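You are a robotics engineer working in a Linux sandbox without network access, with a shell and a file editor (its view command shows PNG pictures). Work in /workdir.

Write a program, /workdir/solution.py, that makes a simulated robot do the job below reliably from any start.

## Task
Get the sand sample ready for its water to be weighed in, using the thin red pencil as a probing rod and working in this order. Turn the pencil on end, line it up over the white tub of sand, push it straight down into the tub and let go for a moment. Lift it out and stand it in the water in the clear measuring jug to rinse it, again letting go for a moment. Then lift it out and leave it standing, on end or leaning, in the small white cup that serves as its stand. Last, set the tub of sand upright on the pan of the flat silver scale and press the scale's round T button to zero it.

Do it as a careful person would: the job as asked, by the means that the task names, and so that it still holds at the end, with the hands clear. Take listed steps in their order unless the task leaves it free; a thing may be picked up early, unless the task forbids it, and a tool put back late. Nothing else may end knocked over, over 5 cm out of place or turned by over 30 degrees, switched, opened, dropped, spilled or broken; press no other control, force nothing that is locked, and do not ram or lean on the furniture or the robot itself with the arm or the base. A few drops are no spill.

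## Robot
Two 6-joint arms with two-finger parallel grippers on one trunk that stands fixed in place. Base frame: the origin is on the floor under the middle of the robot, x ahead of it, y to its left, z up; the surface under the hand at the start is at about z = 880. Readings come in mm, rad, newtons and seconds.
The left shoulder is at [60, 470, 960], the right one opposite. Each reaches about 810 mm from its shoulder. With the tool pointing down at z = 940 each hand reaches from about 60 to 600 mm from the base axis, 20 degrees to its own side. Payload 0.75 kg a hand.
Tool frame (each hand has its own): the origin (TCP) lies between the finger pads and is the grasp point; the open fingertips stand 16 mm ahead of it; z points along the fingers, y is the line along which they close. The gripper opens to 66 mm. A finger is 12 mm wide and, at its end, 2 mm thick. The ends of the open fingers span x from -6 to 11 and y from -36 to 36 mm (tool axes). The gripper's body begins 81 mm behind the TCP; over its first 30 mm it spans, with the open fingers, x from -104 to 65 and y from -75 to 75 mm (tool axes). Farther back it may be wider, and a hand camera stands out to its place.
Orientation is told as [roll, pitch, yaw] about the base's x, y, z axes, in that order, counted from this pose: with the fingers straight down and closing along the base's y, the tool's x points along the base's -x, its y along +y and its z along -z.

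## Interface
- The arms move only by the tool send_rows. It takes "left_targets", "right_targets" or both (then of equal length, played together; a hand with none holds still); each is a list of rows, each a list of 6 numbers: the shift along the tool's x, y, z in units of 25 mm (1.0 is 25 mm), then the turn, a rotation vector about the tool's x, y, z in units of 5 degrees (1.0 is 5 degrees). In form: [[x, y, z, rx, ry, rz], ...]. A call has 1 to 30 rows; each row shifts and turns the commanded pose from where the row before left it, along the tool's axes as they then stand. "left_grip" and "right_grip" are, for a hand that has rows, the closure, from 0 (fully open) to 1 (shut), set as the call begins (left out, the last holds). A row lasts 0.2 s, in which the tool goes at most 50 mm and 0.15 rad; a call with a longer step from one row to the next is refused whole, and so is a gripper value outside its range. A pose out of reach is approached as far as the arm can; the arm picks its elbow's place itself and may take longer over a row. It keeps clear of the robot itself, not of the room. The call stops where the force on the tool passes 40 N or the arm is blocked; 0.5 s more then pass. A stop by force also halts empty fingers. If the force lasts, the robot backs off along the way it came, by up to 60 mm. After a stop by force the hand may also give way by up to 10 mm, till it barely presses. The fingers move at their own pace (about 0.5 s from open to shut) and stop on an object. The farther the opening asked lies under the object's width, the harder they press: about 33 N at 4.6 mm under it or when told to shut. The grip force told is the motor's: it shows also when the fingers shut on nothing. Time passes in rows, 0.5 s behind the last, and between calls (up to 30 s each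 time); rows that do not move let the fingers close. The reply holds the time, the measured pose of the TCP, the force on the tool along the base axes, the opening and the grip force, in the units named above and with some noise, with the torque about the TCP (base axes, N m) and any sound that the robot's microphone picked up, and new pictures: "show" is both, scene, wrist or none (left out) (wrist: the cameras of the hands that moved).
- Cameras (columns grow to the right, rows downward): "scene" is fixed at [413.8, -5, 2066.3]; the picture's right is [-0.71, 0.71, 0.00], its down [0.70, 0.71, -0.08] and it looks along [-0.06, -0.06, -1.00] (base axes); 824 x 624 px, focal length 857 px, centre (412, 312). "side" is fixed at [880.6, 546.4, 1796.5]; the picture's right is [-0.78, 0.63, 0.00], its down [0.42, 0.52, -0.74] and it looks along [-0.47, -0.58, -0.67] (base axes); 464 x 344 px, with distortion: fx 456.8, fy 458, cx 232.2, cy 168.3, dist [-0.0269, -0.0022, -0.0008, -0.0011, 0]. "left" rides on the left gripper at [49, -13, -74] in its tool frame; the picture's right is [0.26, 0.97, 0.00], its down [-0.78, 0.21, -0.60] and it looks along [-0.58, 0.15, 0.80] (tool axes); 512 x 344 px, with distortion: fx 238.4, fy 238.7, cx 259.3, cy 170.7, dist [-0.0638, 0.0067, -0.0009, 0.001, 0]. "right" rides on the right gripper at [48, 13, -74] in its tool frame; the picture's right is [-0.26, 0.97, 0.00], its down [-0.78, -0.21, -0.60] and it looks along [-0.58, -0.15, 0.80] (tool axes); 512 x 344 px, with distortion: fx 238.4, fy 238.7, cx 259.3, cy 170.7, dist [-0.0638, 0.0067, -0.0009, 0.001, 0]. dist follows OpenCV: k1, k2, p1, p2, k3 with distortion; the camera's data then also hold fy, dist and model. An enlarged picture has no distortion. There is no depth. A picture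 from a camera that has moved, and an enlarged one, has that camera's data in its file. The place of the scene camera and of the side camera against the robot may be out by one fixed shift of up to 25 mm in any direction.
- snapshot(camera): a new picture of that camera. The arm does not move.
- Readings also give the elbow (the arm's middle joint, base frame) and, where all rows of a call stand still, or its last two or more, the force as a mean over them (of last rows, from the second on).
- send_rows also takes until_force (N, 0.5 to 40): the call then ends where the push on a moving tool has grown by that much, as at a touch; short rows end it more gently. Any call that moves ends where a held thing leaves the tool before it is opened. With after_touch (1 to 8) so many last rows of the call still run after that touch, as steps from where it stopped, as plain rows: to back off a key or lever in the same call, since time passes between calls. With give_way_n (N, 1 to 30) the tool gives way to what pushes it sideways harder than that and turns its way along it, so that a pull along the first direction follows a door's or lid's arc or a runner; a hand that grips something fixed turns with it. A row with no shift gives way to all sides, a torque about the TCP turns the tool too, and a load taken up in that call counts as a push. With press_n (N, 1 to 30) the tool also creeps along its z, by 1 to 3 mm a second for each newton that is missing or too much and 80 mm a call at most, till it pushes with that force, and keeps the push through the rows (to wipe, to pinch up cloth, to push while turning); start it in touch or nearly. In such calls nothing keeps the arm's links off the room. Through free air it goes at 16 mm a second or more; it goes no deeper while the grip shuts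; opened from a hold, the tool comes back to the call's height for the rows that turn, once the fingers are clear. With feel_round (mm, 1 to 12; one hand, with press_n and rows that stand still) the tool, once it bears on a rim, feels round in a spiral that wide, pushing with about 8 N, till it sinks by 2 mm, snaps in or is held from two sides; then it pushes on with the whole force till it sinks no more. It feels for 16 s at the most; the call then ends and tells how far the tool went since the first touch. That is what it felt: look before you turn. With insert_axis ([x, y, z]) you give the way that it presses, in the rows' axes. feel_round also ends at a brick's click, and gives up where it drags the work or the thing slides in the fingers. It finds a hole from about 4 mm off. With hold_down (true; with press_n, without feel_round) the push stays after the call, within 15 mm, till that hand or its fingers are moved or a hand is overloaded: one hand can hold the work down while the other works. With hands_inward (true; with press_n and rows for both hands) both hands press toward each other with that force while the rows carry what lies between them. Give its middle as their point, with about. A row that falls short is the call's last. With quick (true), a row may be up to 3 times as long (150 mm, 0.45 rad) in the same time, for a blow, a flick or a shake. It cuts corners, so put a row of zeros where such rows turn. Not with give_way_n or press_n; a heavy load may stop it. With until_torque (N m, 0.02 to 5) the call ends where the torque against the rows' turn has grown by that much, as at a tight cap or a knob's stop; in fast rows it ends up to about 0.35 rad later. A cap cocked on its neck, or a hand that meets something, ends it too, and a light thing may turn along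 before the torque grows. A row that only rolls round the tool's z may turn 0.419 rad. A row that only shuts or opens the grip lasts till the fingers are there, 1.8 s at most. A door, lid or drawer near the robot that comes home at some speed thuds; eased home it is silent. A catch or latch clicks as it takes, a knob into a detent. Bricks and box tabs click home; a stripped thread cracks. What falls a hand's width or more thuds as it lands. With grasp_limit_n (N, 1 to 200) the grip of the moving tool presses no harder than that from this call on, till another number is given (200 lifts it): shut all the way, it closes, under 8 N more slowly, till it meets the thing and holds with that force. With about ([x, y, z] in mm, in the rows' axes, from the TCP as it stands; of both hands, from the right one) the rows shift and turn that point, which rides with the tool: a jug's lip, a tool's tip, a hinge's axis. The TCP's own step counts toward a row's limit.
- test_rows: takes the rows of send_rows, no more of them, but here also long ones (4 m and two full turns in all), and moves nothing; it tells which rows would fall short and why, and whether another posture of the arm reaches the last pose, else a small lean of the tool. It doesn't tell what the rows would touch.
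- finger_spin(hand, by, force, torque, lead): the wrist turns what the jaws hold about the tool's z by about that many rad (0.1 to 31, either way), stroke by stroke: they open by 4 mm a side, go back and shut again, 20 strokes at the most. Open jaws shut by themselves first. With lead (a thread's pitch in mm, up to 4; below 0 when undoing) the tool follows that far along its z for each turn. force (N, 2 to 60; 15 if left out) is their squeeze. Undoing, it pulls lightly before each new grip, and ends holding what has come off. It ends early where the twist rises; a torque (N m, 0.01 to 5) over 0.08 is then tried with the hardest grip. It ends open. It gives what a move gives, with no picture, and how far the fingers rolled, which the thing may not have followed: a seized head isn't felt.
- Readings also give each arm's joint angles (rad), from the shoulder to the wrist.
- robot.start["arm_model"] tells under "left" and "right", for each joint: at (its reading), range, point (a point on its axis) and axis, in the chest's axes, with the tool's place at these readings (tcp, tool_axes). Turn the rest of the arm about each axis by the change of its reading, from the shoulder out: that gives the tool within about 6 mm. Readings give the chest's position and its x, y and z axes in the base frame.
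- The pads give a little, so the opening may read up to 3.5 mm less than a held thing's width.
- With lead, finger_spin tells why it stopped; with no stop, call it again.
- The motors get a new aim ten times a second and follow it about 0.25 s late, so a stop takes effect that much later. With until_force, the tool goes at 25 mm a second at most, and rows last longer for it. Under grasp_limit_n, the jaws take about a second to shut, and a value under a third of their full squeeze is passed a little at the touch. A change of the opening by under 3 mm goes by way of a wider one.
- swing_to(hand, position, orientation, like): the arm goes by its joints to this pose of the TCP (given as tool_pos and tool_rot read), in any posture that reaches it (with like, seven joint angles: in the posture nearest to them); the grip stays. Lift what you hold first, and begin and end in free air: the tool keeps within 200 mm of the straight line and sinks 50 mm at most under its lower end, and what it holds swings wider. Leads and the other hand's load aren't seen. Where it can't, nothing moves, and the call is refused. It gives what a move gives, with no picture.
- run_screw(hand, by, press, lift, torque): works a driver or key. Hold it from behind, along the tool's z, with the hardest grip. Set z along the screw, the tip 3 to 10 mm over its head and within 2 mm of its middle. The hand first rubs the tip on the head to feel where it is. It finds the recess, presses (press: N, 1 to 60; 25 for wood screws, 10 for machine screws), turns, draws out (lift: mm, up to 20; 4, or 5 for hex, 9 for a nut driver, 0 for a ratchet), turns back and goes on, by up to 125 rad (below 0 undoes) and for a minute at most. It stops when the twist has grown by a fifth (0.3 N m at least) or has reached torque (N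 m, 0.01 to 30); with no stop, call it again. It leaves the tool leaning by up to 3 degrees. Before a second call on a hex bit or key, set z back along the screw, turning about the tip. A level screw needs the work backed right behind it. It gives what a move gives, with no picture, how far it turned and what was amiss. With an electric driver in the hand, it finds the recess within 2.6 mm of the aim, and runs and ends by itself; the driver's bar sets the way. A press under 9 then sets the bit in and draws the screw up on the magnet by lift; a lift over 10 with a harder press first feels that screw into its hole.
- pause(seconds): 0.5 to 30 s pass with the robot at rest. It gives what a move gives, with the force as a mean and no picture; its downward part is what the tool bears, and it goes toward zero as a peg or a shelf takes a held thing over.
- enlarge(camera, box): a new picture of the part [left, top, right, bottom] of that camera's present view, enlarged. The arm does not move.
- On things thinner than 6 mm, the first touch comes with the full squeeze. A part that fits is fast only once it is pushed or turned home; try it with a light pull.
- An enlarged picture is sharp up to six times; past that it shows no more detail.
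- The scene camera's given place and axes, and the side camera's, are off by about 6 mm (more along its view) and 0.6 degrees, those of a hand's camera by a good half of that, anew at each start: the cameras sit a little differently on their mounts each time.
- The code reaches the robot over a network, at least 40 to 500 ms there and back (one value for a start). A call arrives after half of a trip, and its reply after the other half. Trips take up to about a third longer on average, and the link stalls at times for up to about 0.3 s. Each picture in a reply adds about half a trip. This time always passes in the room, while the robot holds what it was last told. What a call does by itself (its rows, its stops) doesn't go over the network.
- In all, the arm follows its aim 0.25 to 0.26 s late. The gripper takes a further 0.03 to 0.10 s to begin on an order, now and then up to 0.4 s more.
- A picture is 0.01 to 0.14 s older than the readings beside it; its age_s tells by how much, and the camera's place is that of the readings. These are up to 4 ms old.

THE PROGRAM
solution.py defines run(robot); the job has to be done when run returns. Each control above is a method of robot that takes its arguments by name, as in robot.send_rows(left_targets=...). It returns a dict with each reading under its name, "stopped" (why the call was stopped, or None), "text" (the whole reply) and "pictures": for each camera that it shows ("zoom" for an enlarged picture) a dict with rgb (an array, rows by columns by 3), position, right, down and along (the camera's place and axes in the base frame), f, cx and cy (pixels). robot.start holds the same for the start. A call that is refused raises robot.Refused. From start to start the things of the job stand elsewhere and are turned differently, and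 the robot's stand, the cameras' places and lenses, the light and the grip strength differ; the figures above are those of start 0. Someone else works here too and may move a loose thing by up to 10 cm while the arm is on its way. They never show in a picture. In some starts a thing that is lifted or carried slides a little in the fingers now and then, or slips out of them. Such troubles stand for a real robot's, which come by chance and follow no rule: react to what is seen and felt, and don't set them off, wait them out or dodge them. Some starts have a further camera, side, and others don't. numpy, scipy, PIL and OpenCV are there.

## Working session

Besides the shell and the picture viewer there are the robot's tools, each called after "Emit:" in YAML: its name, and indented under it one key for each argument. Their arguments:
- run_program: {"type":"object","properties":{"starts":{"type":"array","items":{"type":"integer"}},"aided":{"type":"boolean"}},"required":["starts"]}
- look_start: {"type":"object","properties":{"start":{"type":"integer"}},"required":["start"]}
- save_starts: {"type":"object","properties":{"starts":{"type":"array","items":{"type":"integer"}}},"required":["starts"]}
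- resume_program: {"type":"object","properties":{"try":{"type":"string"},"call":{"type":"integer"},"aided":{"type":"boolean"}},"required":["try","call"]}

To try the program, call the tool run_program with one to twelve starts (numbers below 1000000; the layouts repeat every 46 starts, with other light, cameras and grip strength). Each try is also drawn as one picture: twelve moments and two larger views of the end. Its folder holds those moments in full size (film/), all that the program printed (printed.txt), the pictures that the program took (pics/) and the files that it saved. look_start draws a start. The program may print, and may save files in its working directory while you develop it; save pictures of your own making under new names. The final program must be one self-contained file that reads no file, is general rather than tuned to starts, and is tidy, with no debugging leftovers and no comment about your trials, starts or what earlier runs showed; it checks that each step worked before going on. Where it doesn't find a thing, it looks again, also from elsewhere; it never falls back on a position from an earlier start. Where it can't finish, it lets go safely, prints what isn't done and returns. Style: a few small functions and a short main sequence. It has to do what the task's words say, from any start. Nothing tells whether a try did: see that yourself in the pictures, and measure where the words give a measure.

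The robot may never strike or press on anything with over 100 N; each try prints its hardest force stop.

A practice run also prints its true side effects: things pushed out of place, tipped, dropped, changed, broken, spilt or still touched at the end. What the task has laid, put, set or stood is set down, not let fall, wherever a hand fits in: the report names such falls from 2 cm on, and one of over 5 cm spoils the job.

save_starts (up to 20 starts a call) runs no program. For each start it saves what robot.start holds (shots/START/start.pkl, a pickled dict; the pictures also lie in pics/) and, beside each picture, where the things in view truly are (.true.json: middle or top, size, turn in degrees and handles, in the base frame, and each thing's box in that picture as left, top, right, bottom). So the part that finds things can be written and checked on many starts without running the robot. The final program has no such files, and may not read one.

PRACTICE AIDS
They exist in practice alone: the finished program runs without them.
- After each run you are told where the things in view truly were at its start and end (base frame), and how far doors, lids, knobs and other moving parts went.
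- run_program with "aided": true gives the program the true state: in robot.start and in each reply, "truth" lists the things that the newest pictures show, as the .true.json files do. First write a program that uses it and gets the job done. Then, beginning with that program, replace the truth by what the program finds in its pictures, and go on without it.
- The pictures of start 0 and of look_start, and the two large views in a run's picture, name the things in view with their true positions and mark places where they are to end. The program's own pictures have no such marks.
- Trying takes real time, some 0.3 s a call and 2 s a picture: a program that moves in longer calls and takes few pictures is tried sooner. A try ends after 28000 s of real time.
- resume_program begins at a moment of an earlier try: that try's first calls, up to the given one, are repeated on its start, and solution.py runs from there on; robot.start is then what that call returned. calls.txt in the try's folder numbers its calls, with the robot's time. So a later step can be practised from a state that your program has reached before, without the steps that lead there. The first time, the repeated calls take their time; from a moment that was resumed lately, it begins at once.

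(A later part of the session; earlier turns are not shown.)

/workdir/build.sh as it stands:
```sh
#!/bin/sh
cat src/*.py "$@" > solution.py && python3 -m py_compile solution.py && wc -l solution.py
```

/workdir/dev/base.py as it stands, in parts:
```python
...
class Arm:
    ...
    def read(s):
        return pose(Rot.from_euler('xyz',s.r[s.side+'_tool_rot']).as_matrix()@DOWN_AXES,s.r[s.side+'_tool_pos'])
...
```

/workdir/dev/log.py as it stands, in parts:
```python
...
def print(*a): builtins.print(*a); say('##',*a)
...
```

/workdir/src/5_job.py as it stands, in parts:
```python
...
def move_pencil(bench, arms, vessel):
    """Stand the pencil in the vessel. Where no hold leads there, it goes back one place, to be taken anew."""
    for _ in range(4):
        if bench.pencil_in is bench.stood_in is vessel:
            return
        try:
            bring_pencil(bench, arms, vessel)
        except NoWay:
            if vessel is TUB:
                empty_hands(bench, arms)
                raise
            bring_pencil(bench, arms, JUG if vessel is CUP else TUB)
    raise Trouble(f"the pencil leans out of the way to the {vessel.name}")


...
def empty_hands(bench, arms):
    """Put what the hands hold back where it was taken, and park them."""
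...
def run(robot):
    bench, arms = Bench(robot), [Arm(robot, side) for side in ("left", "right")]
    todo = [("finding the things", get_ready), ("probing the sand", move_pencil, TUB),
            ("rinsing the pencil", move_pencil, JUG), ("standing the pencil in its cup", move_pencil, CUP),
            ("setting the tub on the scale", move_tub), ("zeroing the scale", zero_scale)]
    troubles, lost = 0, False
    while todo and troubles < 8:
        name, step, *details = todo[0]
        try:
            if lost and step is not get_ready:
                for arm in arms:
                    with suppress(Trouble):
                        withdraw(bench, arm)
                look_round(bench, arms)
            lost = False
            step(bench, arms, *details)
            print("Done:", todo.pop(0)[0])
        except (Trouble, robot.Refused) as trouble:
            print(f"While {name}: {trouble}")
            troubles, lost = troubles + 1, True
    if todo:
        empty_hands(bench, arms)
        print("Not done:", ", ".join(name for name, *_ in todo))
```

Emit:
run_program:
  starts: [44,0,38,9,30,7]
  aided: true

```text
start 44: the program ran to its end; ended at 423 s after 202 calls; force stops 0; side effects: none; picture: runs/029_start44/film.png
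truly, at the start (base frame, mm): pencil middle [301.0, 170.0, 884.0], turned 87.0 degrees; sand tub middle [339.0, -76.0, 923.0], turned -175.0 degrees; measuring jug middle [568.0, 259.0, 952.0], turned 88.0 degrees; dosing cup middle [606.0, 69.0, 923.0], turned 103.0 degrees; kitchen scale pan top [631.0, -130.0, 898.0], turned -90.0 degrees; kitchen scale tare button middle [526.0, -195.0, 899.0], slid to -0.0 (shut 0.0, open 2.0); mixer switch middle [616.0, 460.0, 1157.0], turned to -60.0 degrees (shut -60.0, open 60.0); gauging trowel middle [380.0, -755.0, 908.0], turned -90.0 degrees; marker pen middle [333.0, -230.0, 889.0], turned -90.0 degrees; belt start button middle [604.0, -556.0, 943.0], slid to -0.0 (shut 0.0, open 4.0); belt stop button middle [604.0, -622.0, 943.0], slid to -0.0 (shut 0.0, open 4.0); mixer paddle middle [690.0, 460.0, 977.0], turned to -0.0 degrees (shut 0.0, open 360.0); belt direction switch middle [667.0, -556.0, 944.0], turned to -35.0 degrees (shut -35.0, open 35.0); mixing bowl middle [690.0, 460.0, 965.0], turned -90.0 degrees; belt speed switch middle [667.0, -622.0, 944.0], turned to -35.0 degrees (shut -35.0, open 35.0)
truly, at the end (base frame, mm): pencil middle [584.0, 68.0, 959.0], turned 2.0 degrees; sand tub middle [655.0, -130.0, 941.0], turned 172.0 degrees; measuring jug middle [568.0, 259.0, 952.0], turned 88.0 degrees; dosing cup middle [606.0, 68.0, 923.0], turned 102.0 degrees; kitchen scale pan top [631.0, -130.0, 898.0], turned -90.0 degrees; kitchen scale tare button middle [526.0, -195.0, 899.0], slid to -0.0 (shut 0.0, open 2.0); gauging trowel middle [380.0, -755.0, 908.0], turned -90.0 degrees; marker pen middle [333.0, -230.0, 889.0], turned -90.0 degrees; belt start button middle [604.0, -556.0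, 943.0], slid to -0.0 (shut 0.0, open 4.0); belt stop button middle [604.0, -622.0, 943.0], slid to -0.0 (shut 0.0, open 4.0); belt direction switch middle [667.0, -556.0, 944.0], turned to -35.0 degrees (shut -35.0, open 35.0)
truly, parts that move: kitchen scale tare button slides from 0 (shut) to 2 (open) mm: -0 at the start, -0 to 2 on the way, -0 at the end; mixer switch turns from -60 (shut) to 60 (open) degrees: -60 at the start, -60 to -60 on the way, -60 at the end; belt start button slides from 0 (shut) to 4 (open) mm: -0 at the start, -0 to -0 on the way, -0 at the end; belt stop button slides from 0 (shut) to 4 (open) mm: -0 at the start, -0 to -0 on the way, -0 at the end; mixer paddle turns from 0 (shut) to 360 (open) degrees: -0 at the start, -0 to -0 on the way, -0 at the end; belt direction switch turns from -35 (shut) to 35 (open) degrees: -35 at the start, -35 to -35 on the way, -35 at the end; belt speed switch turns from -35 (shut) to 35 (open) degrees: -35 at the start, -35 to -35 on the way, -35 at the end; mixer head slides from 0 (shut) to 170 (open) mm: 0 at the start, 0 to 0 on the way, 0 at the end
Done: finding the things
Done: probing the sand
Done: rinsing the pencil
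While standing the pencil in its cup: the cup is no longer where it was
Done: standing the pencil in its cup
Done: setting the tub on the scale
Done: zeroing the scale

start 0: the program ran to its end; ended at 388 s after 207 calls; force stops 0; side effects: none; picture: runs/029_start0/film.png
truly, at the start (base frame, mm): pencil middle [292.0, 98.0, 884.0], turned -2.0 degrees; sand tub middle [336.0, -154.0, 923.0], turned -163.0 degrees; measuring jug middle [506.0, 158.0, 952.0], turned -153.0 degrees; dosing cup middle [630.0, -70.0, 923.0], turned 71.0 degrees; kitchen scale pan top [664.0, -230.0, 898.0], turned -90.0 degrees; kitchen scale tare button middle [559.0, -295.0, 899.0], slid to -0.0 (shut 0.0, open 2.0); mixer switch middle [566.0, 360.0, 1157.0], turned to -60.0 degrees (shut -60.0, open 60.0); marker pen middle [366.0, -330.0, 889.0], turned -90.0 degrees; mixer paddle middle [640.0, 360.0, 977.0], turned to -0.0 degrees (shut 0.0, open 360.0); mixing bowl middle [640.0, 360.0, 965.0], turned -90.0 degrees; mixer head middle [725.0, 360.0, 1180.0], slid to 0.0 (shut 0.0, open 170.0)
truly, at the end (base frame, mm): pencil middle [610.0, -61.0, 959.0], turned -26.0 degrees; sand tub middle [671.0, -228.0, 941.0], turned -166.0 degrees; measuring jug middle [506.0, 159.0, 952.0], turned -153.0 degrees; dosing cup middle [629.0, -70.0, 923.0], turned 71.0 degrees; kitchen scale pan top [664.0, -230.0, 898.0], turned -90.0 degrees; kitchen scale tare button middle [559.0, -295.0, 899.0], slid to -0.0 (shut 0.0, open 2.0); marker pen middle [366.0, -330.0, 889.0], turned -90.0 degrees; belt start button middle [554.0, -656.0, 943.0], slid to -0.0 (shut 0.0, open 4.0); gauging trowel middle [330.0, -855.0, 908.0], turned -90.0 degrees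; belt stop button middle [554.0, -722.0, 943.0], slid to -0.0 (shut 0.0, open 4.0); belt direction switch middle [617.0, -656.0, 944.0], turned to -35.0 degrees (shut -35.0, open 35.0)
truly, parts that move: kitchen scale tare button slides from 0 (shut) to 2 (open) mm: -0 at the start, -0 to 2 on the way, -0 at the end; mixer switch turns from -60 (shut) to 60 (open) degrees: -60 at the start, -60 to -60 on the way, -60 at the end; mixer paddle turns from 0 (shut) to 360 (open) degrees: -0 at the start, -0 to -0 on the way, -0 at the end; mixer head slides from 0 (shut) to 170 (open) mm: 0 at the start, 0 to 0 on the way, 0 at the end; belt start button slides from 0 (shut) to 4 (open) mm: -0 at the start, -0 to -0 on the way, -0 at the end; belt stop button slides from 0 (shut) to 4 (open) mm: -0 at the start, -0 to -0 on the way, -0 at the end; belt direction switch turns from -35 (shut) to 35 (open) degrees: -35 at the start, -35 to -35 on the way, -35 at the end; top tool chest drawer slides from 0 (shut) to 375 (open) mm: 0 at the start, 0 to 0 on the way, 0 at the end
Done: finding the things
Done: probing the sand
Done: rinsing the pencil
Done: standing the pencil in its cup
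While setting the tub on the scale: the tub is no longer where it was
Done: setting the tub on the scale
Done: zeroing the scale

start 38: the program ran to its end; ended at 388 s after 204 calls; force stops 0; side effects: none; picture: runs/029_start38/film.png
truly, at the start (base frame, mm): pencil middle [406.0, 7.0, 884.0], turned -109.0 degrees; sand tub middle [450.0, -169.0, 923.0], turned -69.0 degrees; measuring jug middle [705.0, 134.0, 952.0], turned -114.0 degrees; dosing cup middle [638.0, -23.0, 923.0], turned 81.0 degrees; kitchen scale pan top [680.0, -230.0, 898.0], turned -90.0 degrees; kitchen scale tare button middle [575.0, -295.0, 899.0], slid to -0.0 (shut 0.0, open 2.0); mixer switch middle [566.0, 360.0, 1157.0], turned to -60.0 degrees (shut -60.0, open 60.0); marker pen middle [382.0, -330.0, 889.0], turned -90.0 degrees; mixer paddle middle [640.0, 360.0, 977.0], turned to -0.0 degrees (shut 0.0, open 360.0); mixing bowl middle [640.0, 360.0, 965.0], turned -90.0 degrees; mixer head middle [725.0, 360.0, 1180.0], slid to 0.0 (shut 0.0, open 170.0)
truly, at the end (base frame, mm): pencil middle [619.0, -16.0, 959.0], turned -21.0 degrees; sand tub middle [698.0, -232.0, 941.0], turned -67.0 degrees; measuring jug middle [705.0, 134.0, 952.0], turned -114.0 degrees; dosing cup middle [639.0, -25.0, 923.0], turned 81.0 degrees; kitchen scale pan top [680.0, -230.0, 898.0], turned -90.0 degrees; kitchen scale tare button middle [575.0, -295.0, 899.0], slid to -0.0 (shut 0.0, open 2.0); marker pen middle [382.0, -330.0, 889.0], turned -90.0 degrees; belt start button middle [554.0, -656.0, 943.0], slid to -0.0 (shut 0.0, open 4.0); gauging trowel middle [330.0, -855.0, 908.0], turned -90.0 degrees; mixer paddle middle [640.0, 360.0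, 977.0], turned to -0.0 degrees (shut 0.0, open 360.0); mixing bowl middle [640.0, 360.0, 965.0], turned -90.0 degrees; belt direction switch middle [617.0, -656.0, 944.0], turned to -35.0 degrees (shut -35.0, open 35.0)
truly, parts that move: kitchen scale tare button slides from 0 (shut) to 2 (open) mm: -0 at the start, -0 to 2 on the way, -0 at the end; mixer switch turns from -60 (shut) to 60 (open) degrees: -60 at the start, -60 to -60 on the way, -60 at the end; mixer paddle turns from 0 (shut) to 360 (open) degrees: -0 at the start, -0 to -0 on the way, -0 at the end; mixer head slides from 0 (shut) to 170 (open) mm: 0 at the start, 0 to 0 on the way, 0 at the end; belt start button slides from 0 (shut) to 4 (open) mm: -0 at the start, -0 to -0 on the way, -0 at the end; belt direction switch turns from -35 (shut) to 35 (open) degrees: -35 at the start, -35 to -35 on the way, -35 at the end; top tool chest drawer slides from 0 (shut) to 375 (open) mm: 0 at the start, 0 to 0 on the way, 0 at the end; belt stop button slides from 0 (shut) to 4 (open) mm: -0 at the start, -0 to -0 on the way, -0 at the end
Done: finding the things
Done: probing the sand
Done: rinsing the pencil
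Done: standing the pencil in its cup
Done: setting the tub on the scale
Done: zeroing the scale

start 9: the program ran to its end; ended at 445 s after 230 calls; force stops 0; side effects: none; picture: runs/029_start9/film.png
truly, at the start (base frame, mm): pencil middle [468.0, 108.0, 884.0], turned 173.0 degrees; sand tub middle [287.0, -8.0, 923.0], turned 58.0 degrees; measuring jug middle [693.0, 214.0, 952.0], turned -19.0 degrees; dosing cup middle [513.0, 219.0, 923.0], turned -155.0 degrees; kitchen scale pan top [628.0, -81.0, 898.0], turned -90.0 degrees; kitchen scale tare button middle [523.0, -146.0, 899.0], slid to -0.0 (shut 0.0, open 2.0); belt start button middle [554.0, -556.0, 943.0], slid to -0.0 (shut 0.0, open 4.0); gauging trowel middle [330.0, -755.0, 908.0], turned -90.0 degrees; belt stop button middle [554.0, -622.0, 943.0], slid to -0.0 (shut 0.0, open 4.0); belt direction switch middle [617.0, -556.0, 944.0], turned to -35.0 degrees (shut -35.0, open 35.0); marker pen middle [330.0, -181.0, 889.0], turned -90.0 degrees; belt speed switch middle [617.0, -622.0, 944.0], turned to -35.0 degrees (shut -35.0, open 35.0); mixer switch middle [566.0, 460.0, 1157.0], turned to -60.0 degrees (shut -60.0, open 60.0); emergency stop middle [696.0, -556.0, 961.0], slid to 0.0 (shut 0.0, open 7.0)
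truly, at the end (base frame, mm): pencil middle [492.0, 212.0, 959.0], turned 10.0 degrees; sand tub middle [627.0, -90.0, 941.0], turned 49.0 degrees; measuring jug middle [693.0, 214.0, 952.0], turned -19.0 degrees; dosing cup middle [513.0, 219.0, 923.0], turned -155.0 degrees; kitchen scale pan top [628.0, -81.0, 898.0], turned -90.0 degrees; kitchen scale tare button middle [523.0, -146.0, 899.0], slid to -0.0 (shut 0.0, open 2.0); mixer switch middle [566.0, 460.0, 1157.0], turned to -60.0 degrees (shut -60.0, open 60.0); gauging trowel middle [330.0, -755.0, 908.0], turned -90.0 degrees; belt start button middle [554.0, -556.0, 943.0], slid to -0.0 (shut 0.0, open 4.0); belt stop button middle [554.0, -622.0, 943.0], slid to -0.0 (shut 0.0, open 4.0); marker pen middle [330.0, -181.0, 889.0], turned -90.0 degrees; mixer paddle middle [640.0, 460.0, 977.0], turned to -0.0 degrees (shut 0.0, open 360.0); belt direction switch middle [617.0, -556.0, 944.0], turned to -35.0 degrees (shut -35.0, open 35.0); mixing bowl middle [640.0, 460.0, 965.0], turned -90.0 degrees; belt speed switch middle [617.0, -622.0, 944.0], turned to -35.0 degrees (shut -35.0, open 35.0); mixer head middle [725.0, 460.0, 1180.0], slid to 0.0 (shut 0.0, open 170.0)
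truly, parts that move: kitchen scale tare button slides from 0 (shut) to 2 (open) mm: -0 at the start, -0 to 2 on the way, -0 at the end; belt start button slides from 0 (shut) to 4 (open) mm: -0 at the start, -0 to -0 on the way, -0 at the end; belt stop button slides from 0 (shut) to 4 (open) mm: -0 at the start, -0 to -0 on the way, -0 at the end; belt direction switch turns from -35 (shut) to 35 (open) degrees: -35 at the start, -35 to -35 on the way, -35 at the end; belt speed switch turns from -35 (shut) to 35 (open) degrees: -35 at the start, -35 to -35 on the way, -35 at the end; mixer switch turns from -60 (shut) to 60 (open) degrees: -60 at the start, -60 to -60 on the way, -60 at the end; emergency stop slides from 0 (shut) to 7 (open) mm: 0 at the start, 0 to 0 on the way, 0 at the end; mixer paddle turns from 0 (shut) to 360 (open) degrees: -0 at the start, -0 to -0 on the way, -0 at the end
Done: finding the things
While probing the sand: injected
Done: probing the sand
Done: rinsing the pencil
Done: standing the pencil in its cup
Done: setting the tub on the scale
Done: zeroing the scale

start 30: the program ran to its end; ended at 473 s after 219 calls; force stops 0; side effects: none; picture: runs/029_start30/film.png
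truly, at the start (base frame, mm): pencil middle [292.0, 27.0, 884.0], turned 157.0 degrees; sand tub middle [346.0, -183.0, 923.0], turned -4.0 degrees; measuring jug middle [487.0, 98.0, 952.0], turned -179.0 degrees; dosing cup middle [639.0, -62.0, 923.0], turned 134.0 degrees; kitchen scale pan top [664.0, -230.0, 898.0], turned -90.0 degrees; kitchen scale tare button middle [559.0, -295.0, 899.0], slid to -0.0 (shut 0.0, open 2.0); mixer switch middle [566.0, 360.0, 1157.0], turned to -60.0 degrees (shut -60.0, open 60.0); marker pen middle [366.0, -330.0, 889.0], turned -90.0 degrees; mixer paddle middle [640.0, 360.0, 977.0], turned to -0.0 degrees (shut 0.0, open 360.0); mixing bowl middle [640.0, 360.0, 965.0], turned -90.0 degrees; mixer head middle [725.0, 360.0, 1180.0], slid to 0.0 (shut 0.0, open 170.0)
truly, at the end (base frame, mm): pencil middle [619.0, -62.0, 959.0], turned 5.0 degrees; sand tub middle [676.0, -226.0, 941.0], turned -11.0 degrees; measuring jug middle [487.0, 98.0, 952.0], turned -179.0 degrees; dosing cup middle [641.0, -60.0, 923.0], turned 134.0 degrees; kitchen scale pan top [664.0, -230.0, 898.0], turned -90.0 degrees; kitchen scale tare button middle [559.0, -295.0, 899.0], slid to -0.0 (shut 0.0, open 2.0); marker pen middle [366.0, -330.0, 889.0], turned -90.0 degrees; belt start button middle [554.0, -656.0, 943.0], slid to -0.0 (shut 0.0, open 4.0); gauging trowel middle [330.0, -855.0, 908.0], turned -90.0 degrees; belt stop button middle [554.0, -722.0, 943.0], slid to -0.0 (shut 0.0, open 4.0); mixing bowl middle [640.0, 360.0, 965.0], turned -90.0 degrees; belt direction switch middle [617.0, -656.0, 944.0], turned to -35.0 degrees (shut -35.0, open 35.0)
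truly, parts that move: kitchen scale tare button slides from 0 (shut) to 2 (open) mm: -0 at the start, -0 to 2 on the way, -0 at the end; mixer switch turns from -60 (shut) to 60 (open) degrees: -60 at the start, -60 to -60 on the way, -60 at the end; mixer paddle turns from 0 (shut) to 360 (open) degrees: -0 at the start, -0 to -0 on the way, -0 at the end; mixer head slides from 0 (shut) to 170 (open) mm: 0 at the start, 0 to 0 on the way, 0 at the end; belt start button slides from 0 (shut) to 4 (open) mm: -0 at the start, -0 to -0 on the way, -0 at the end; belt stop button slides from 0 (shut) to 4 (open) mm: -0 at the start, -0 to -0 on the way, -0 at the end; belt direction switch turns from -35 (shut) to 35 (open) degrees: -35 at the start, -35 to -35 on the way, -35 at the end; top tool chest drawer slides from 0 (shut) to 375 (open) mm: 0 at the start, 0 to 0 on the way, 0 at the end
Done: finding the things
Done: probing the sand
While rinsing the pencil: there is no clear way to stand the pencil in the tub
Done: rinsing the pencil
Done: standing the pencil in its cup
Done: setting the tub on the scale
Done: zeroing the scale

start 7: the program ran to its end; ended at 426 s after 236 calls; force stops 0; side effects: none; picture: runs/029_start7/film.png
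truly, at the start (base frame, mm): pencil middle [318.0, 260.0, 884.0], turned -122.0 degrees; sand tub middle [356.0, 105.0, 923.0], turned -171.0 degrees; measuring jug middle [613.0, 278.0, 952.0], turned -168.0 degrees; dosing cup middle [614.0, 112.0, 923.0], turned 133.0 degrees; kitchen scale pan top [643.0, -80.0, 898.0], turned -90.0 degrees; kitchen scale tare button middle [538.0, -145.0, 899.0], slid to -0.0 (shut 0.0, open 2.0); mixer switch middle [616.0, 510.0, 1157.0], turned to -60.0 degrees (shut -60.0, open 60.0); gauging trowel middle [380.0, -705.0, 908.0], turned -90.0 degrees; belt start button middle [604.0, -506.0, 943.0], slid to -0.0 (shut 0.0, open 4.0); belt stop button middle [604.0, -572.0, 943.0], slid to -0.0 (shut 0.0, open 4.0); marker pen middle [345.0, -180.0, 889.0], turned -90.0 degrees; belt direction switch middle [667.0, -506.0, 944.0], turned to -35.0 degrees (shut -35.0, open 35.0); mixer paddle middle [690.0, 510.0, 977.0], turned to -0.0 degrees (shut 0.0, open 360.0); belt speed switch middle [667.0, -572.0, 944.0], turned to -35.0 degrees (shut -35.0, open 35.0); mixing bowl middle [690.0, 510.0, 965.0], turned -90.0 degrees
truly, at the end (base frame, mm): pencil middle [593.0, 106.0, 959.0], turned 18.0 degrees; sand tub middle [633.0, -94.0, 941.0], turned -175.0 degrees; measuring jug middle [613.0, 278.0, 952.0], turned -168.0 degrees; dosing cup middle [614.0, 111.0, 923.0], turned 133.0 degrees; kitchen scale pan top [643.0, -80.0, 898.0], turned -90.0 degrees; kitchen scale tare button middle [538.0, -145.0, 899.0], slid to -0.0 (shut 0.0, open 2.0); gauging trowel middle [380.0, -705.0, 908.0], turned -90.0 degrees; mixer switch middle [616.0, 510.0, 1157.0], turned to -60.0 degrees (shut -60.0, open 60.0); belt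 start button middle [604.0, -506.0, 943.0], slid to -0.0 (shut 0.0, open 4.0); belt stop button middle [604.0, -572.0, 943.0], slid to -0.0 (shut 0.0, open 4.0); marker pen middle [345.0, -180.0, 889.0], turned -90.0 degrees; belt direction switch middle [667.0, -506.0, 944.0], turned to -35.0 degrees (shut -35.0, open 35.0); mixer paddle middle [690.0, 510.0, 977.0], turned to -0.0 degrees (shut 0.0, open 360.0)
truly, parts that move: kitchen scale tare button slides from 0 (shut) to 2 (open) mm: -0 at the start, -0 to 2 on the way, -0 at the end; mixer switch turns from -60 (shut) to 60 (open) degrees: -60 at the start, -60 to -60 on the way, -60 at the end; belt start button slides from 0 (shut) to 4 (open) mm: -0 at the start, -0 to -0 on the way, -0 at the end; belt stop button slides from 0 (shut) to 4 (open) mm: -0 at the start, -0 to -0 on the way, -0 at the end; belt direction switch turns from -35 (shut) to 35 (open) degrees: -35 at the start, -35 to -35 on the way, -35 at the end; mixer paddle turns from 0 (shut) to 360 (open) degrees: -0 at the start, -0 to -0 on the way, -0 at the end; belt speed switch turns from -35 (shut) to 35 (open) degrees: -35 at the start, -35 to -35 on the way, -35 at the end; mixer head slides from 0 (shut) to 170 (open) mm: 0 at the start, 0 to 0 on the way, 0 at the end
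Done: finding the things
Done: probing the sand
Done: rinsing the pencil
Done: standing the pencil in its cup
Done: setting the tub on the scale
Done: zeroing the scale
```

```bash
cd /workdir
python3 dev/sum.py 029
```

```text
029_start0 yaw-1 mx[-11.8 -1.8] | tub L a78 u s141 t11 w6.5 e2,-0 lo884 rest35@88 e1 | jug L a45 u s159 t81 w6.6 e1,1 lo883 rest11@127 e1 | cup L a60 u s159 t65 w6.5 e1,0 lo883 rest27@154 e2 
   !![146] ## While injecting ('stale2', 'tub', (-20, 75))
   | TUB right tilt 35 side 0 
   !![153] ## While setting the tub on the scale: the tub is no longer where it was
   | TUB right tilt 35 side 0 w4.5 lo897 w0.0 z0.99 learnmax6 nomatch1 [207 388s] end cpu 56
029_start7 yaw+0 mx[-12.8 -4.2] | tub L a78 u s141 t11 w6.8 e1,-1 lo884 rest31@144 e1 | jug L a45 u s159 t75 w6.4 e0,0 lo883 rest9@-156 e1 | cup L a45 u s159 t58 w6.3 
   !![124] ## While injecting noway
   e1,1 lo883 | cup L a45 u s159 t58 w6.7 e1,-1 lo883 rest27@-162 e1 | TUB right tilt 45 side 0 w9.1 lo896 <217:sand tub 3> w0.0 z1.00 learnmax4 nomatch0 [236 426s] end cpu 58
029_start9 yaw+0 mx[-7.3 -6.9] | tub L a102 d s127 t11 w5.9 
   !![43] ## While injecting noway
   e1,-2 lo879 
   !![57] ## While probing the sand: injected
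   | tub L a102 d s127 t12 w5.8 e1,1 lo884 rest31@151 e1 | jug L a60 u s159 t92 w7.2 e0,-0 lo885 rest9@-123 e1 | cup L a60 u s159 t66 w6.7 e0,0 lo884 rest27@-170 e1 | TUB right tilt 45 side 0 w9.0 lo895 <209:sand tub 4> w0.0 z0.99 learnmax3 nomatch3 [230 444s] end cpu 56
029_start30 yaw+0 mx[-11.4 1. ] | tub L a102 d s139 t11 w6.7 e0,2 lo884 rest33@146 e2 | jug L a45 u s159 t80 w6.5 
   !![90] ## While injecting noway
   
   !![90] ## While rinsing the pencil: there is no clear way to stand the pencil in the tub
   e1,-0 lo883 rest9@178 e1 | cup R a60 u s159 t71 w6.8 e2,0 lo883 rest29@-175 e2 | TUB right tilt 35 side 0 <190:sand tub 7> w4.4 lo896 <200:sand tub 6> w0.1 z1.00 learnmax3 nomatch3 [219 473s] end cpu 55
029_start38 yaw+1 mx[-7.8 -1.3] | tub L a78 u s141 t11 w6.5 e1,-0 lo884 rest31@112 e2 | jug L a60 u s159 t84 w6.9 e3,1 lo883 rest6@174 e3 | cup L a60 u s159 t73 w6.5 e1,1 lo882 rest27@159 e1 | TUB right tilt 45 side 0 w8.2 lo895 <185:sand tub 6> w0.0 z1.00 learnmax3 nomatch0 [204 387s] end cpu 49
029_start44 yaw-2 mx[-11.1 0.2] | tub L a78 u s141 t11 w6.8 e2,0 lo884 rest33@136 e1 | jug L a45 u s159 t79 w6.6 e2,0 lo883 rest6@-168 e3 | cup L a45 u s159 t57 w6.9 
   !![112] ## While injecting ('stale', 'cup', (-60, 40))
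   
   !![118] ## While standing the pencil in its cup: the cup is no longer where it was
   e1,2 lo883 rest27@-178 e2 | TUB right tilt 45 side 0 w10.0 lo891 <183:sand tub 10> w0.0 z0.99 learnmax3 nomatch0 [202 422s] end cpu 56
```

```bash
cd /workdir; cat > dev/pan.py <<'E'
import glob,re,sys,numpy as np
np.set_printoptions(suppress=True,precision=0)
for d in sorted(glob.glob(f'runs/{sys.argv[1]}*'),key=lambda d:int(d.split('start')[1])):
    L=open(d+'/out.txt').read()
    if 'Done: setting' not in L: continue
    s=re.findall(r'survey scale\[(.*?)\] tub\[(.*?)\]',L); a,b=(np.array(x.split(),float) for x in s[-1])
    t=re.findall(r'TUB (\w+) tilt (\d+) side (\S+) short \[(.*?)\]',L)[-1]; w=re.findall(r'hold \[(.*?)\] al \d+ ytilt \S+ w (\S+)',L)[-1]; e=re.findall(r'ease at .* short \[(.*?)\] F \[(.*?)\] \[(\d+)\.0, (\d+)',L)[-1]
    print(d[5:],'off',(b-a)[:2],'%.0f'%np.linalg.norm((b-a)[:2]),'tilt',t[1],'hold',np.array(w[0].split(),float)[:2],'w',w[1],'short',np.array(e[0].split(),float),'lo/hi',e[2],e[3])
E
python3 dev/pan.py 02[5789]
```

```text
029_start0 off [8. 1.] 8 tilt 35 hold [-15. -51.] w 4.5 short [ 2. -1.  7.] lo/hi 897 988
029_start7 off [-10. -15.] 18 tilt 45 hold [ 16. -49.] w 9.1 short [ 3. -3.  9.] lo/hi 896 991
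029_start9 off [ -1. -10.] 10 tilt 45 hold [ 10. -53.] w 9.0 short [ 1. -4.  9.] lo/hi 895 993
025_start13 off [ 1. -6.] 6 tilt 45 hold [  1. -53.] w 8.3 short [ 2.  0. 11.] lo/hi 896 992
025_start14 off [ 7. -2.] 7 tilt 35 hold [-16. -53.] w 5.2 short [ 3. -3.  4.] lo/hi 897 987
025_start15 off [ 8. -1.] 8 tilt 35 hold [ -5. -53.] w 5.0 short [ 2. -2.  7.] lo/hi 898 986
025_start16 off [10.  2.] 11 tilt 35 hold [ -4. -53.] w 6.6 short [3. 2. 8.] lo/hi 897 988
025_start17 off [14.  4.] 15 tilt 35 hold [ -6. -53.] w 4.4 short [ 2.  0. 12.] lo/hi 895 996
025_start18 off [16.  3.] 16 tilt 35 hold [-14. -51.] w 6.1 short [ 2.  2. 11.] lo/hi 896 995
025_start19 off [-12. -15.] 19 tilt 55 hold [ 18. -54.] w 13.3 short [ 3. -1. 10.] lo/hi 896 990
025_start20 off [6. 7.] 9 tilt 35 hold [-13. -52.] w 3.7 short [0. 4. 8.] lo/hi 897 990
025_start21 off [14. -3.] 14 tilt 35 hold [-13. -52.] w 7.1 short [ 3. -2.  8.] lo/hi 897 989
027_start23 off [ -5. -12.] 13 tilt 45 hold [ 21. -54.] w 9.6 short [ 3. -0.  9.] lo/hi 896 993
027_start24 off [33.  1.] 33 tilt 45 hold [ -0. -52.] w 8.3 short [ 5. -2. 15.] lo/hi 892 1014
027_start25 off [12.  4.] 13 tilt 35 hold [-11. -53.] w 4.1 short [2. 1. 6.] lo/hi 895 993
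027_start26 off [-14.  -7.] 15 tilt 45 hold [  2. -55.] w 7.6 short [ 3.  0. 12.] lo/hi 896 991
027_start27 off [9. 4.] 9 tilt 35 hold [ -3. -54.] w 3.9 short [2. 0. 8.] lo/hi 896 992
027_start28 off [-16. -18.] 24 tilt 55 hold [ 19. -54.] w 13.2 short [ 1. -1.  8.] lo/hi 898 985
027_start29 off [6. 4.] 8 tilt 35 hold [ -5. -53.] w 5.6 short [1. 2. 7.] lo/hi 896 990
029_start30 off [12.  3.] 12 tilt 35 hold [-14. -52.] w 4.4 short [ 4.  1. 10.] lo/hi 896 990
027_start31 off [8. 8.] 11 tilt 35 hold [ -2. -55.] w 3.6 short [1. 3. 8.] lo/hi 896 993
027_start32 off [ 9. -2.] 10 tilt 21 hold [-19. -51.] w 3.2 short [ 4. -3.  8.] lo/hi 897 986
027_start33 off [8. 8.] 11 tilt 35 hold [-14. -51.] w 4.1 short [1. 1. 8.] lo/hi 896 993
027_start34 off [9. 4.] 10 tilt 35 hold [-13. -52.] w 5.3 short [3. 0. 3.] lo/hi 898 985
027_start35 off [7. 4.] 8 tilt 35 hold [ -4. -55.] w 3.5 short [ 2. -2.  5.] lo/hi 896 994
028_start36 off [9. 5.] 10 tilt 35 hold [ -5. -54.] w 3.8 short [1. 2. 9.] lo/hi 895 993
028_start37 off [ 8. -0.] 8 tilt 35 hold [ -4. -53.] w 6.3 short [ 2. -2.  8.] lo/hi 897 987
028_start38 off [18.  1.] 18 tilt 45 hold [-18. -52.] w 7.3 short [ 4. -1. 14.] lo/hi 896 996
029_start38 off [18. -2.] 18 tilt 45 hold [-18. -50.] w 8.2 short [ 4. -3. 13.] lo/hi 895 1000
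028_start39 off [7. 0.] 7 tilt 35 hold [-12. -52.] w 5.1 short [ 3. -1.  8.] lo/hi 897 985
028_start41 off [-18. -14.] 22 tilt 55 hold [ 18. -52.] w 13.3 short [1. 2. 9.] lo/hi 897 988
028_start42 off [12.  2.] 12 tilt 35 hold [-13. -52.] w 4.9 short [ 4. -1.  9.] lo/hi 896 991
028_start43 off [12.  2.] 13 tilt 35 hold [ -4. -53.] w 3.6 short [ 4. -2. 10.] lo/hi 896 992
029_start44 off [25.  1.] 25 tilt 45 hold [  1. -53.] w 10.0 short [ 6. -5. 12.] lo/hi 891 1011
028_start45 off [ 7. -7.] 10 tilt 45 hold [  9. -51.] w 9.1 short [ 4. -2. 12.] lo/hi 894 1000
```

```bash
cd /workdir; python3 - <<'E'
def sub(f,a,b):
    s=open(f).read(); assert s.count(a)==1,(f,a,s.count(a)); open(f,'w').write(s.replace(a,b))
sub('src/5_job.py','''            if vessel is TUB:
                empty_hands(bench, arms)
                raise
''','')
sub('src/5_job.py','''Where no hold leads there, it goes back one place, to be taken anew.''','''Where no hold leads there, it is first stood anew in the vessel before.''')
sub('src/5_job.py','''            troubles, lost = troubles + 1, True
''','''            troubles, lost = troubles + 1, True
            if isinstance(trouble, NoWay):
                empty_hands(bench, arms)
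''')
E
LC_ALL=C ./build.sh; awk 'length>120{print FILENAME":"FNR": "length}' src/*.py; python3 -m pyflakes solution.py 2>/dev/null || echo nopyflakes; LC_ALL=C ./build.sh dev/log.py
```

```text
1105 solution.py
src/2_vision.py:11: 122
src/2b_scene.py:72: 122
src/4_plan.py:166: 122
src/4_plan.py:187: 124
nopyflakes
1213 solution.py
```

Emit:
run_program:
  starts: [101,114,127,140,153,166,179,192,205,218,231,244]
  aided: true

```text
start 101: the program ran to its end; ended at 375 s after 192 calls; force stops 0; side effects: none; picture: runs/030_start101/film.png
truly, at the start (base frame, mm): pencil middle [468.0, 108.0, 884.0], turned 173.0 degrees; sand tub middle [287.0, -8.0, 923.0], turned 58.0 degrees; measuring jug middle [693.0, 214.0, 952.0], turned -19.0 degrees; dosing cup middle [513.0, 219.0, 923.0], turned -155.0 degrees; kitchen scale pan top [628.0, -81.0, 898.0], turned -90.0 degrees; kitchen scale tare button middle [523.0, -146.0, 899.0], slid to -0.0 (shut 0.0, open 2.0); belt start button middle [554.0, -556.0, 943.0], slid to -0.0 (shut 0.0, open 4.0); gauging trowel middle [330.0, -755.0, 908.0], turned -90.0 degrees; belt stop button middle [554.0, -622.0, 943.0], slid to -0.0 (shut 0.0, open 4.0); belt direction switch middle [617.0, -556.0, 944.0], turned to -35.0 degrees (shut -35.0, open 35.0); marker pen middle [330.0, -181.0, 889.0], turned -90.0 degrees; belt speed switch middle [617.0, -622.0, 944.0], turned to -35.0 degrees (shut -35.0, open 35.0); mixer switch middle [566.0, 460.0, 1157.0], turned to -60.0 degrees (shut -60.0, open 60.0); emergency stop middle [696.0, -556.0, 961.0], slid to 0.0 (shut 0.0, open 7.0)
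truly, at the end (base frame, mm): pencil middle [520.0, 238.0, 959.0], turned -115.0 degrees; sand tub middle [634.0, -85.0, 941.0], turned 49.0 degrees; measuring jug middle [693.0, 214.0, 952.0], turned -19.0 degrees; dosing cup middle [512.0, 218.0, 923.0], turned -155.0 degrees; kitchen scale pan top [628.0, -81.0, 898.0], turned -90.0 degrees; kitchen scale tare button middle [523.0, -146.0, 899.0], slid to -0.0 (shut 0.0, open 2.0); mixer switch middle [566.0, 460.0, 1157.0], turned to -60.0 degrees (shut -60.0, open 60.0); gauging trowel middle [330.0, -755.0, 908.0], turned -90.0 degrees; belt start button middle [554.0, -556.0, 943.0], slid to -0.0 (shut 0.0, open 4.0); belt stop button middle [554.0, -622.0, 943.0], slid to -0.0 (shut 0.0, open 4.0); marker pen middle [330.0, -181.0, 889.0], turned -90.0 degrees; mixer paddle middle [640.0, 460.0, 977.0], turned to -0.0 degrees (shut 0.0, open 360.0); belt direction switch middle [617.0, -556.0, 944.0], turned to -35.0 degrees (shut -35.0, open 35.0); mixing bowl middle [640.0, 460.0, 965.0], turned -90.0 degrees; belt speed switch middle [617.0, -622.0, 944.0], turned to -35.0 degrees (shut -35.0, open 35.0); mixer head middle [725.0, 460.0, 1180.0], slid to 0.0 (shut 0.0, open 170.0)
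truly, parts that move: kitchen scale tare button slides from 0 (shut) to 2 (open) mm: -0 at the start, -0 to 2 on the way, -0 at the end; belt start button slides from 0 (shut) to 4 (open) mm: -0 at the start, -0 to -0 on the way, -0 at the end; belt stop button slides from 0 (shut) to 4 (open) mm: -0 at the start, -0 to -0 on the way, -0 at the end; belt direction switch turns from -35 (shut) to 35 (open) degrees: -35 at the start, -35 to -35 on the way, -35 at the end; belt speed switch turns from -35 (shut) to 35 (open) degrees: -35 at the start, -35 to -35 on the way, -35 at the end; mixer switch turns from -60 (shut) to 60 (open) degrees: -60 at the start, -60 to -60 on the way, -60 at the end; emergency stop slides from 0 (shut) to 7 (open) mm: 0 at the start, 0 to 0 on the way, 0 at the end; mixer paddle turns from 0 (shut) to 360 (open) degrees: -0 at the start, -0 to -0 on the way, -0 at the end
Done: finding the things
Done: probing the sand
Done: rinsing the pencil
Done: standing the pencil in its cup
Done: setting the tub on the scale
Done: zeroing the scale

start 114: the program ran to its end; ended at 370 s after 187 calls; force stops 0; side effects: none; picture: runs/030_start114/film.png
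truly, at the start (base frame, mm): pencil middle [366.0, 250.0, 884.0], turned 97.0 degrees; sand tub middle [456.0, -62.0, 923.0], turned 164.0 degrees; measuring jug middle [695.0, 179.0, 952.0], turned -179.0 degrees; dosing cup middle [637.0, 52.0, 923.0], turned 103.0 degrees; kitchen scale pan top [678.0, -138.0, 898.0], turned -90.0 degrees; kitchen scale tare button middle [573.0, -203.0, 899.0], slid to -0.0 (shut 0.0, open 2.0); mixer switch middle [616.0, 410.0, 1157.0], turned to -60.0 degrees (shut -60.0, open 60.0); marker pen middle [380.0, -238.0, 889.0], turned -90.0 degrees; gauging trowel middle [380.0, -805.0, 908.0], turned -90.0 degrees; belt start button middle [604.0, -606.0, 943.0], slid to -0.0 (shut 0.0, open 4.0); belt stop button middle [604.0, -672.0, 943.0], slid to -0.0 (shut 0.0, open 4.0); mixer paddle middle [690.0, 410.0, 977.0], turned to -0.0 degrees (shut 0.0, open 360.0); belt direction switch middle [667.0, -606.0, 944.0], turned to -35.0 degrees (shut -35.0, open 35.0); mixing bowl middle [690.0, 410.0, 965.0], turned -90.0 degrees
truly, at the end (base frame, mm): pencil middle [616.0, 52.0, 959.0], turned 1.0 degrees; sand tub middle [664.0, -145.0, 941.0], turned 170.0 degrees; measuring jug middle [695.0, 179.0, 952.0], turned -179.0 degrees; dosing cup middle [638.0, 52.0, 923.0], turned 103.0 degrees; kitchen scale pan top [678.0, -138.0, 898.0], turned -90.0 degrees; kitchen scale tare button middle [573.0, -203.0, 899.0], slid to -0.0 (shut 0.0, open 2.0); mixer switch middle [616.0, 410.0, 1157.0], turned to -60.0 degrees (shut -60.0, open 60.0); marker pen middle [380.0, -238.0, 889.0], turned -90.0 degrees; gauging trowel middle [380.0, -805.0, 908.0], turned -90.0 degrees; belt start button middle [604.0, -606.0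, 943.0], slid to -0.0 (shut 0.0, open 4.0); belt stop button middle [604.0, -672.0, 943.0], slid to -0.0 (shut 0.0, open 4.0)
truly, parts that move: kitchen scale tare button slides from 0 (shut) to 2 (open) mm: -0 at the start, -0 to 2 on the way, -0 at the end; mixer switch turns from -60 (shut) to 60 (open) degrees: -60 at the start, -60 to -60 on the way, -60 at the end; belt start button slides from 0 (shut) to 4 (open) mm: -0 at the start, -0 to -0 on the way, -0 at the end; belt stop button slides from 0 (shut) to 4 (open) mm: -0 at the start, -0 to -0 on the way, -0 at the end; mixer paddle turns from 0 (shut) to 360 (open) degrees: -0 at the start, -0 to -0 on the way, -0 at the end; belt direction switch turns from -35 (shut) to 35 (open) degrees: -35 at the start, -35 to -35 on the way, -35 at the end; mixer head slides from 0 (shut) to 170 (open) mm: 0 at the start, 0 to 0 on the way, 0 at the end; top tool chest drawer slides from 0 (shut) to 375 (open) mm: 0 at the start, 0 to 0 on the way, 0 at the end
Done: finding the things
Done: probing the sand
Done: rinsing the pencil
Done: standing the pencil in its cup
Done: setting the tub on the scale
Done: zeroing the scale

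start 127: the program ran to its end; ended at 369 s after 191 calls; force stops 0; side effects: none; picture: runs/030_start127/film.png
truly, at the start (base frame, mm): pencil middle [371.0, 163.0, 884.0], turned -96.0 degrees; sand tub middle [300.0, -109.0, 923.0], turned -25.0 degrees; measuring jug middle [583.0, 132.0, 952.0], turned 88.0 degrees; dosing cup middle [612.0, -41.0, 923.0], turned -92.0 degrees; kitchen scale pan top [628.0, -188.0, 898.0], turned -90.0 degrees; kitchen scale tare button middle [523.0, -253.0, 899.0], slid to -0.0 (shut 0.0, open 2.0); mixer switch middle [566.0, 360.0, 1157.0], turned to -60.0 degrees (shut -60.0, open 60.0); marker pen middle [330.0, -288.0, 889.0], turned -90.0 degrees; mixer paddle middle [640.0, 360.0, 977.0], turned to -0.0 degrees (shut 0.0, open 360.0); mixing bowl middle [640.0, 360.0, 965.0], turned -90.0 degrees; mixer head middle [725.0, 360.0, 1180.0], slid to 0.0 (shut 0.0, open 170.0); kitchen scale middle [610.0, -188.0, 889.0], turned -90.0 degrees
truly, at the end (base frame, mm): pencil middle [592.0, -36.0, 959.0], turned -21.0 degrees; sand tub middle [642.0, -189.0, 941.0], turned -25.0 degrees; measuring jug middle [583.0, 132.0, 952.0], turned 88.0 degrees; dosing cup middle [613.0, -42.0, 923.0], turned -92.0 degrees; kitchen scale pan top [628.0, -188.0, 898.0], turned -90.0 degrees; kitchen scale tare button middle [523.0, -253.0, 899.0], slid to -0.0 (shut 0.0, open 2.0); mixer switch middle [566.0, 360.0, 1157.0], turned to -60.0 degrees (shut -60.0, open 60.0); marker pen middle [330.0, -288.0, 889.0], turned -90.0 degrees; belt start button middle [554.0, -656.0, 943.0], slid to -0.0 (shut 0.0, open 4.0); gauging trowel middle [330.0, -855.0, 908.0], turned -90.0 degrees; mixer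 paddle middle [640.0, 360.0, 977.0], turned to -0.0 degrees (shut 0.0, open 360.0); belt stop button middle [554.0, -722.0, 943.0], slid to -0.0 (shut 0.0, open 4.0); belt direction switch middle [617.0, -656.0, 944.0], turned to -35.0 degrees (shut -35.0, open 35.0); mixing bowl middle [640.0, 360.0, 965.0], turned -90.0 degrees
truly, parts that move: kitchen scale tare button slides from 0 (shut) to 2 (open) mm: -0 at the start, -0 to 2 on the way, -0 at the end; mixer switch turns from -60 (shut) to 60 (open) degrees: -60 at the start, -60 to -60 on the way, -60 at the end; mixer paddle turns from 0 (shut) to 360 (open) degrees: -0 at the start, -0 to -0 on the way, -0 at the end; mixer head slides from 0 (shut) to 170 (open) mm: 0 at the start, 0 to 0 on the way, 0 at the end; belt start button slides from 0 (shut) to 4 (open) mm: -0 at the start, -0 to -0 on the way, -0 at the end; belt stop button slides from 0 (shut) to 4 (open) mm: -0 at the start, -0 to -0 on the way, -0 at the end; belt direction switch turns from -35 (shut) to 35 (open) degrees: -35 at the start, -35 to -35 on the way, -35 at the end; top tool chest drawer slides from 0 (shut) to 375 (open) mm: 0 at the start, 0 to 0 on the way, 0 at the end
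Done: finding the things
Done: probing the sand
Done: rinsing the pencil
Done: standing the pencil in its cup
Done: setting the tub on the scale
Done: zeroing the scale

start 140: the program ran to its end; ended at 385 s after 186 calls; force stops 0; side effects: none; picture: runs/030_start140/film.png
truly, at the start (base frame, mm): pencil middle [241.0, 87.0, 884.0], turned 96.0 degrees; sand tub middle [330.0, -50.0, 923.0], turned -90.0 degrees; measuring jug middle [580.0, 221.0, 952.0], turned 31.0 degrees; dosing cup middle [514.0, 67.0, 923.0], turned -96.0 degrees; kitchen scale pan top [538.0, -130.0, 898.0], turned -90.0 degrees; kitchen scale tare button middle [433.0, -195.0, 899.0], slid to -0.0 (shut 0.0, open 2.0); mixer switch middle [566.0, 460.0, 1157.0], turned to -60.0 degrees (shut -60.0, open 60.0); belt start button middle [554.0, -556.0, 943.0], slid to -0.0 (shut 0.0, open 4.0); gauging trowel middle [330.0, -755.0, 908.0], turned -90.0 degrees; marker pen middle [240.0, -230.0, 889.0], turned -90.0 degrees; belt stop button middle [554.0, -622.0, 943.0], slid to -0.0 (shut 0.0, open 4.0); mixer paddle middle [640.0, 460.0, 977.0], turned to -0.0 degrees (shut 0.0, open 360.0); belt direction switch middle [617.0, -556.0, 944.0], turned to -35.0 degrees (shut -35.0, open 35.0); mixing bowl middle [640.0, 460.0, 965.0], turned -90.0 degrees; belt speed switch middle [617.0, -622.0, 944.0], turned to -35.0 degrees (shut -35.0, open 35.0); mixer head middle [725.0, 460.0, 1180.0], slid to 0.0 (shut 0.0, open 170.0)
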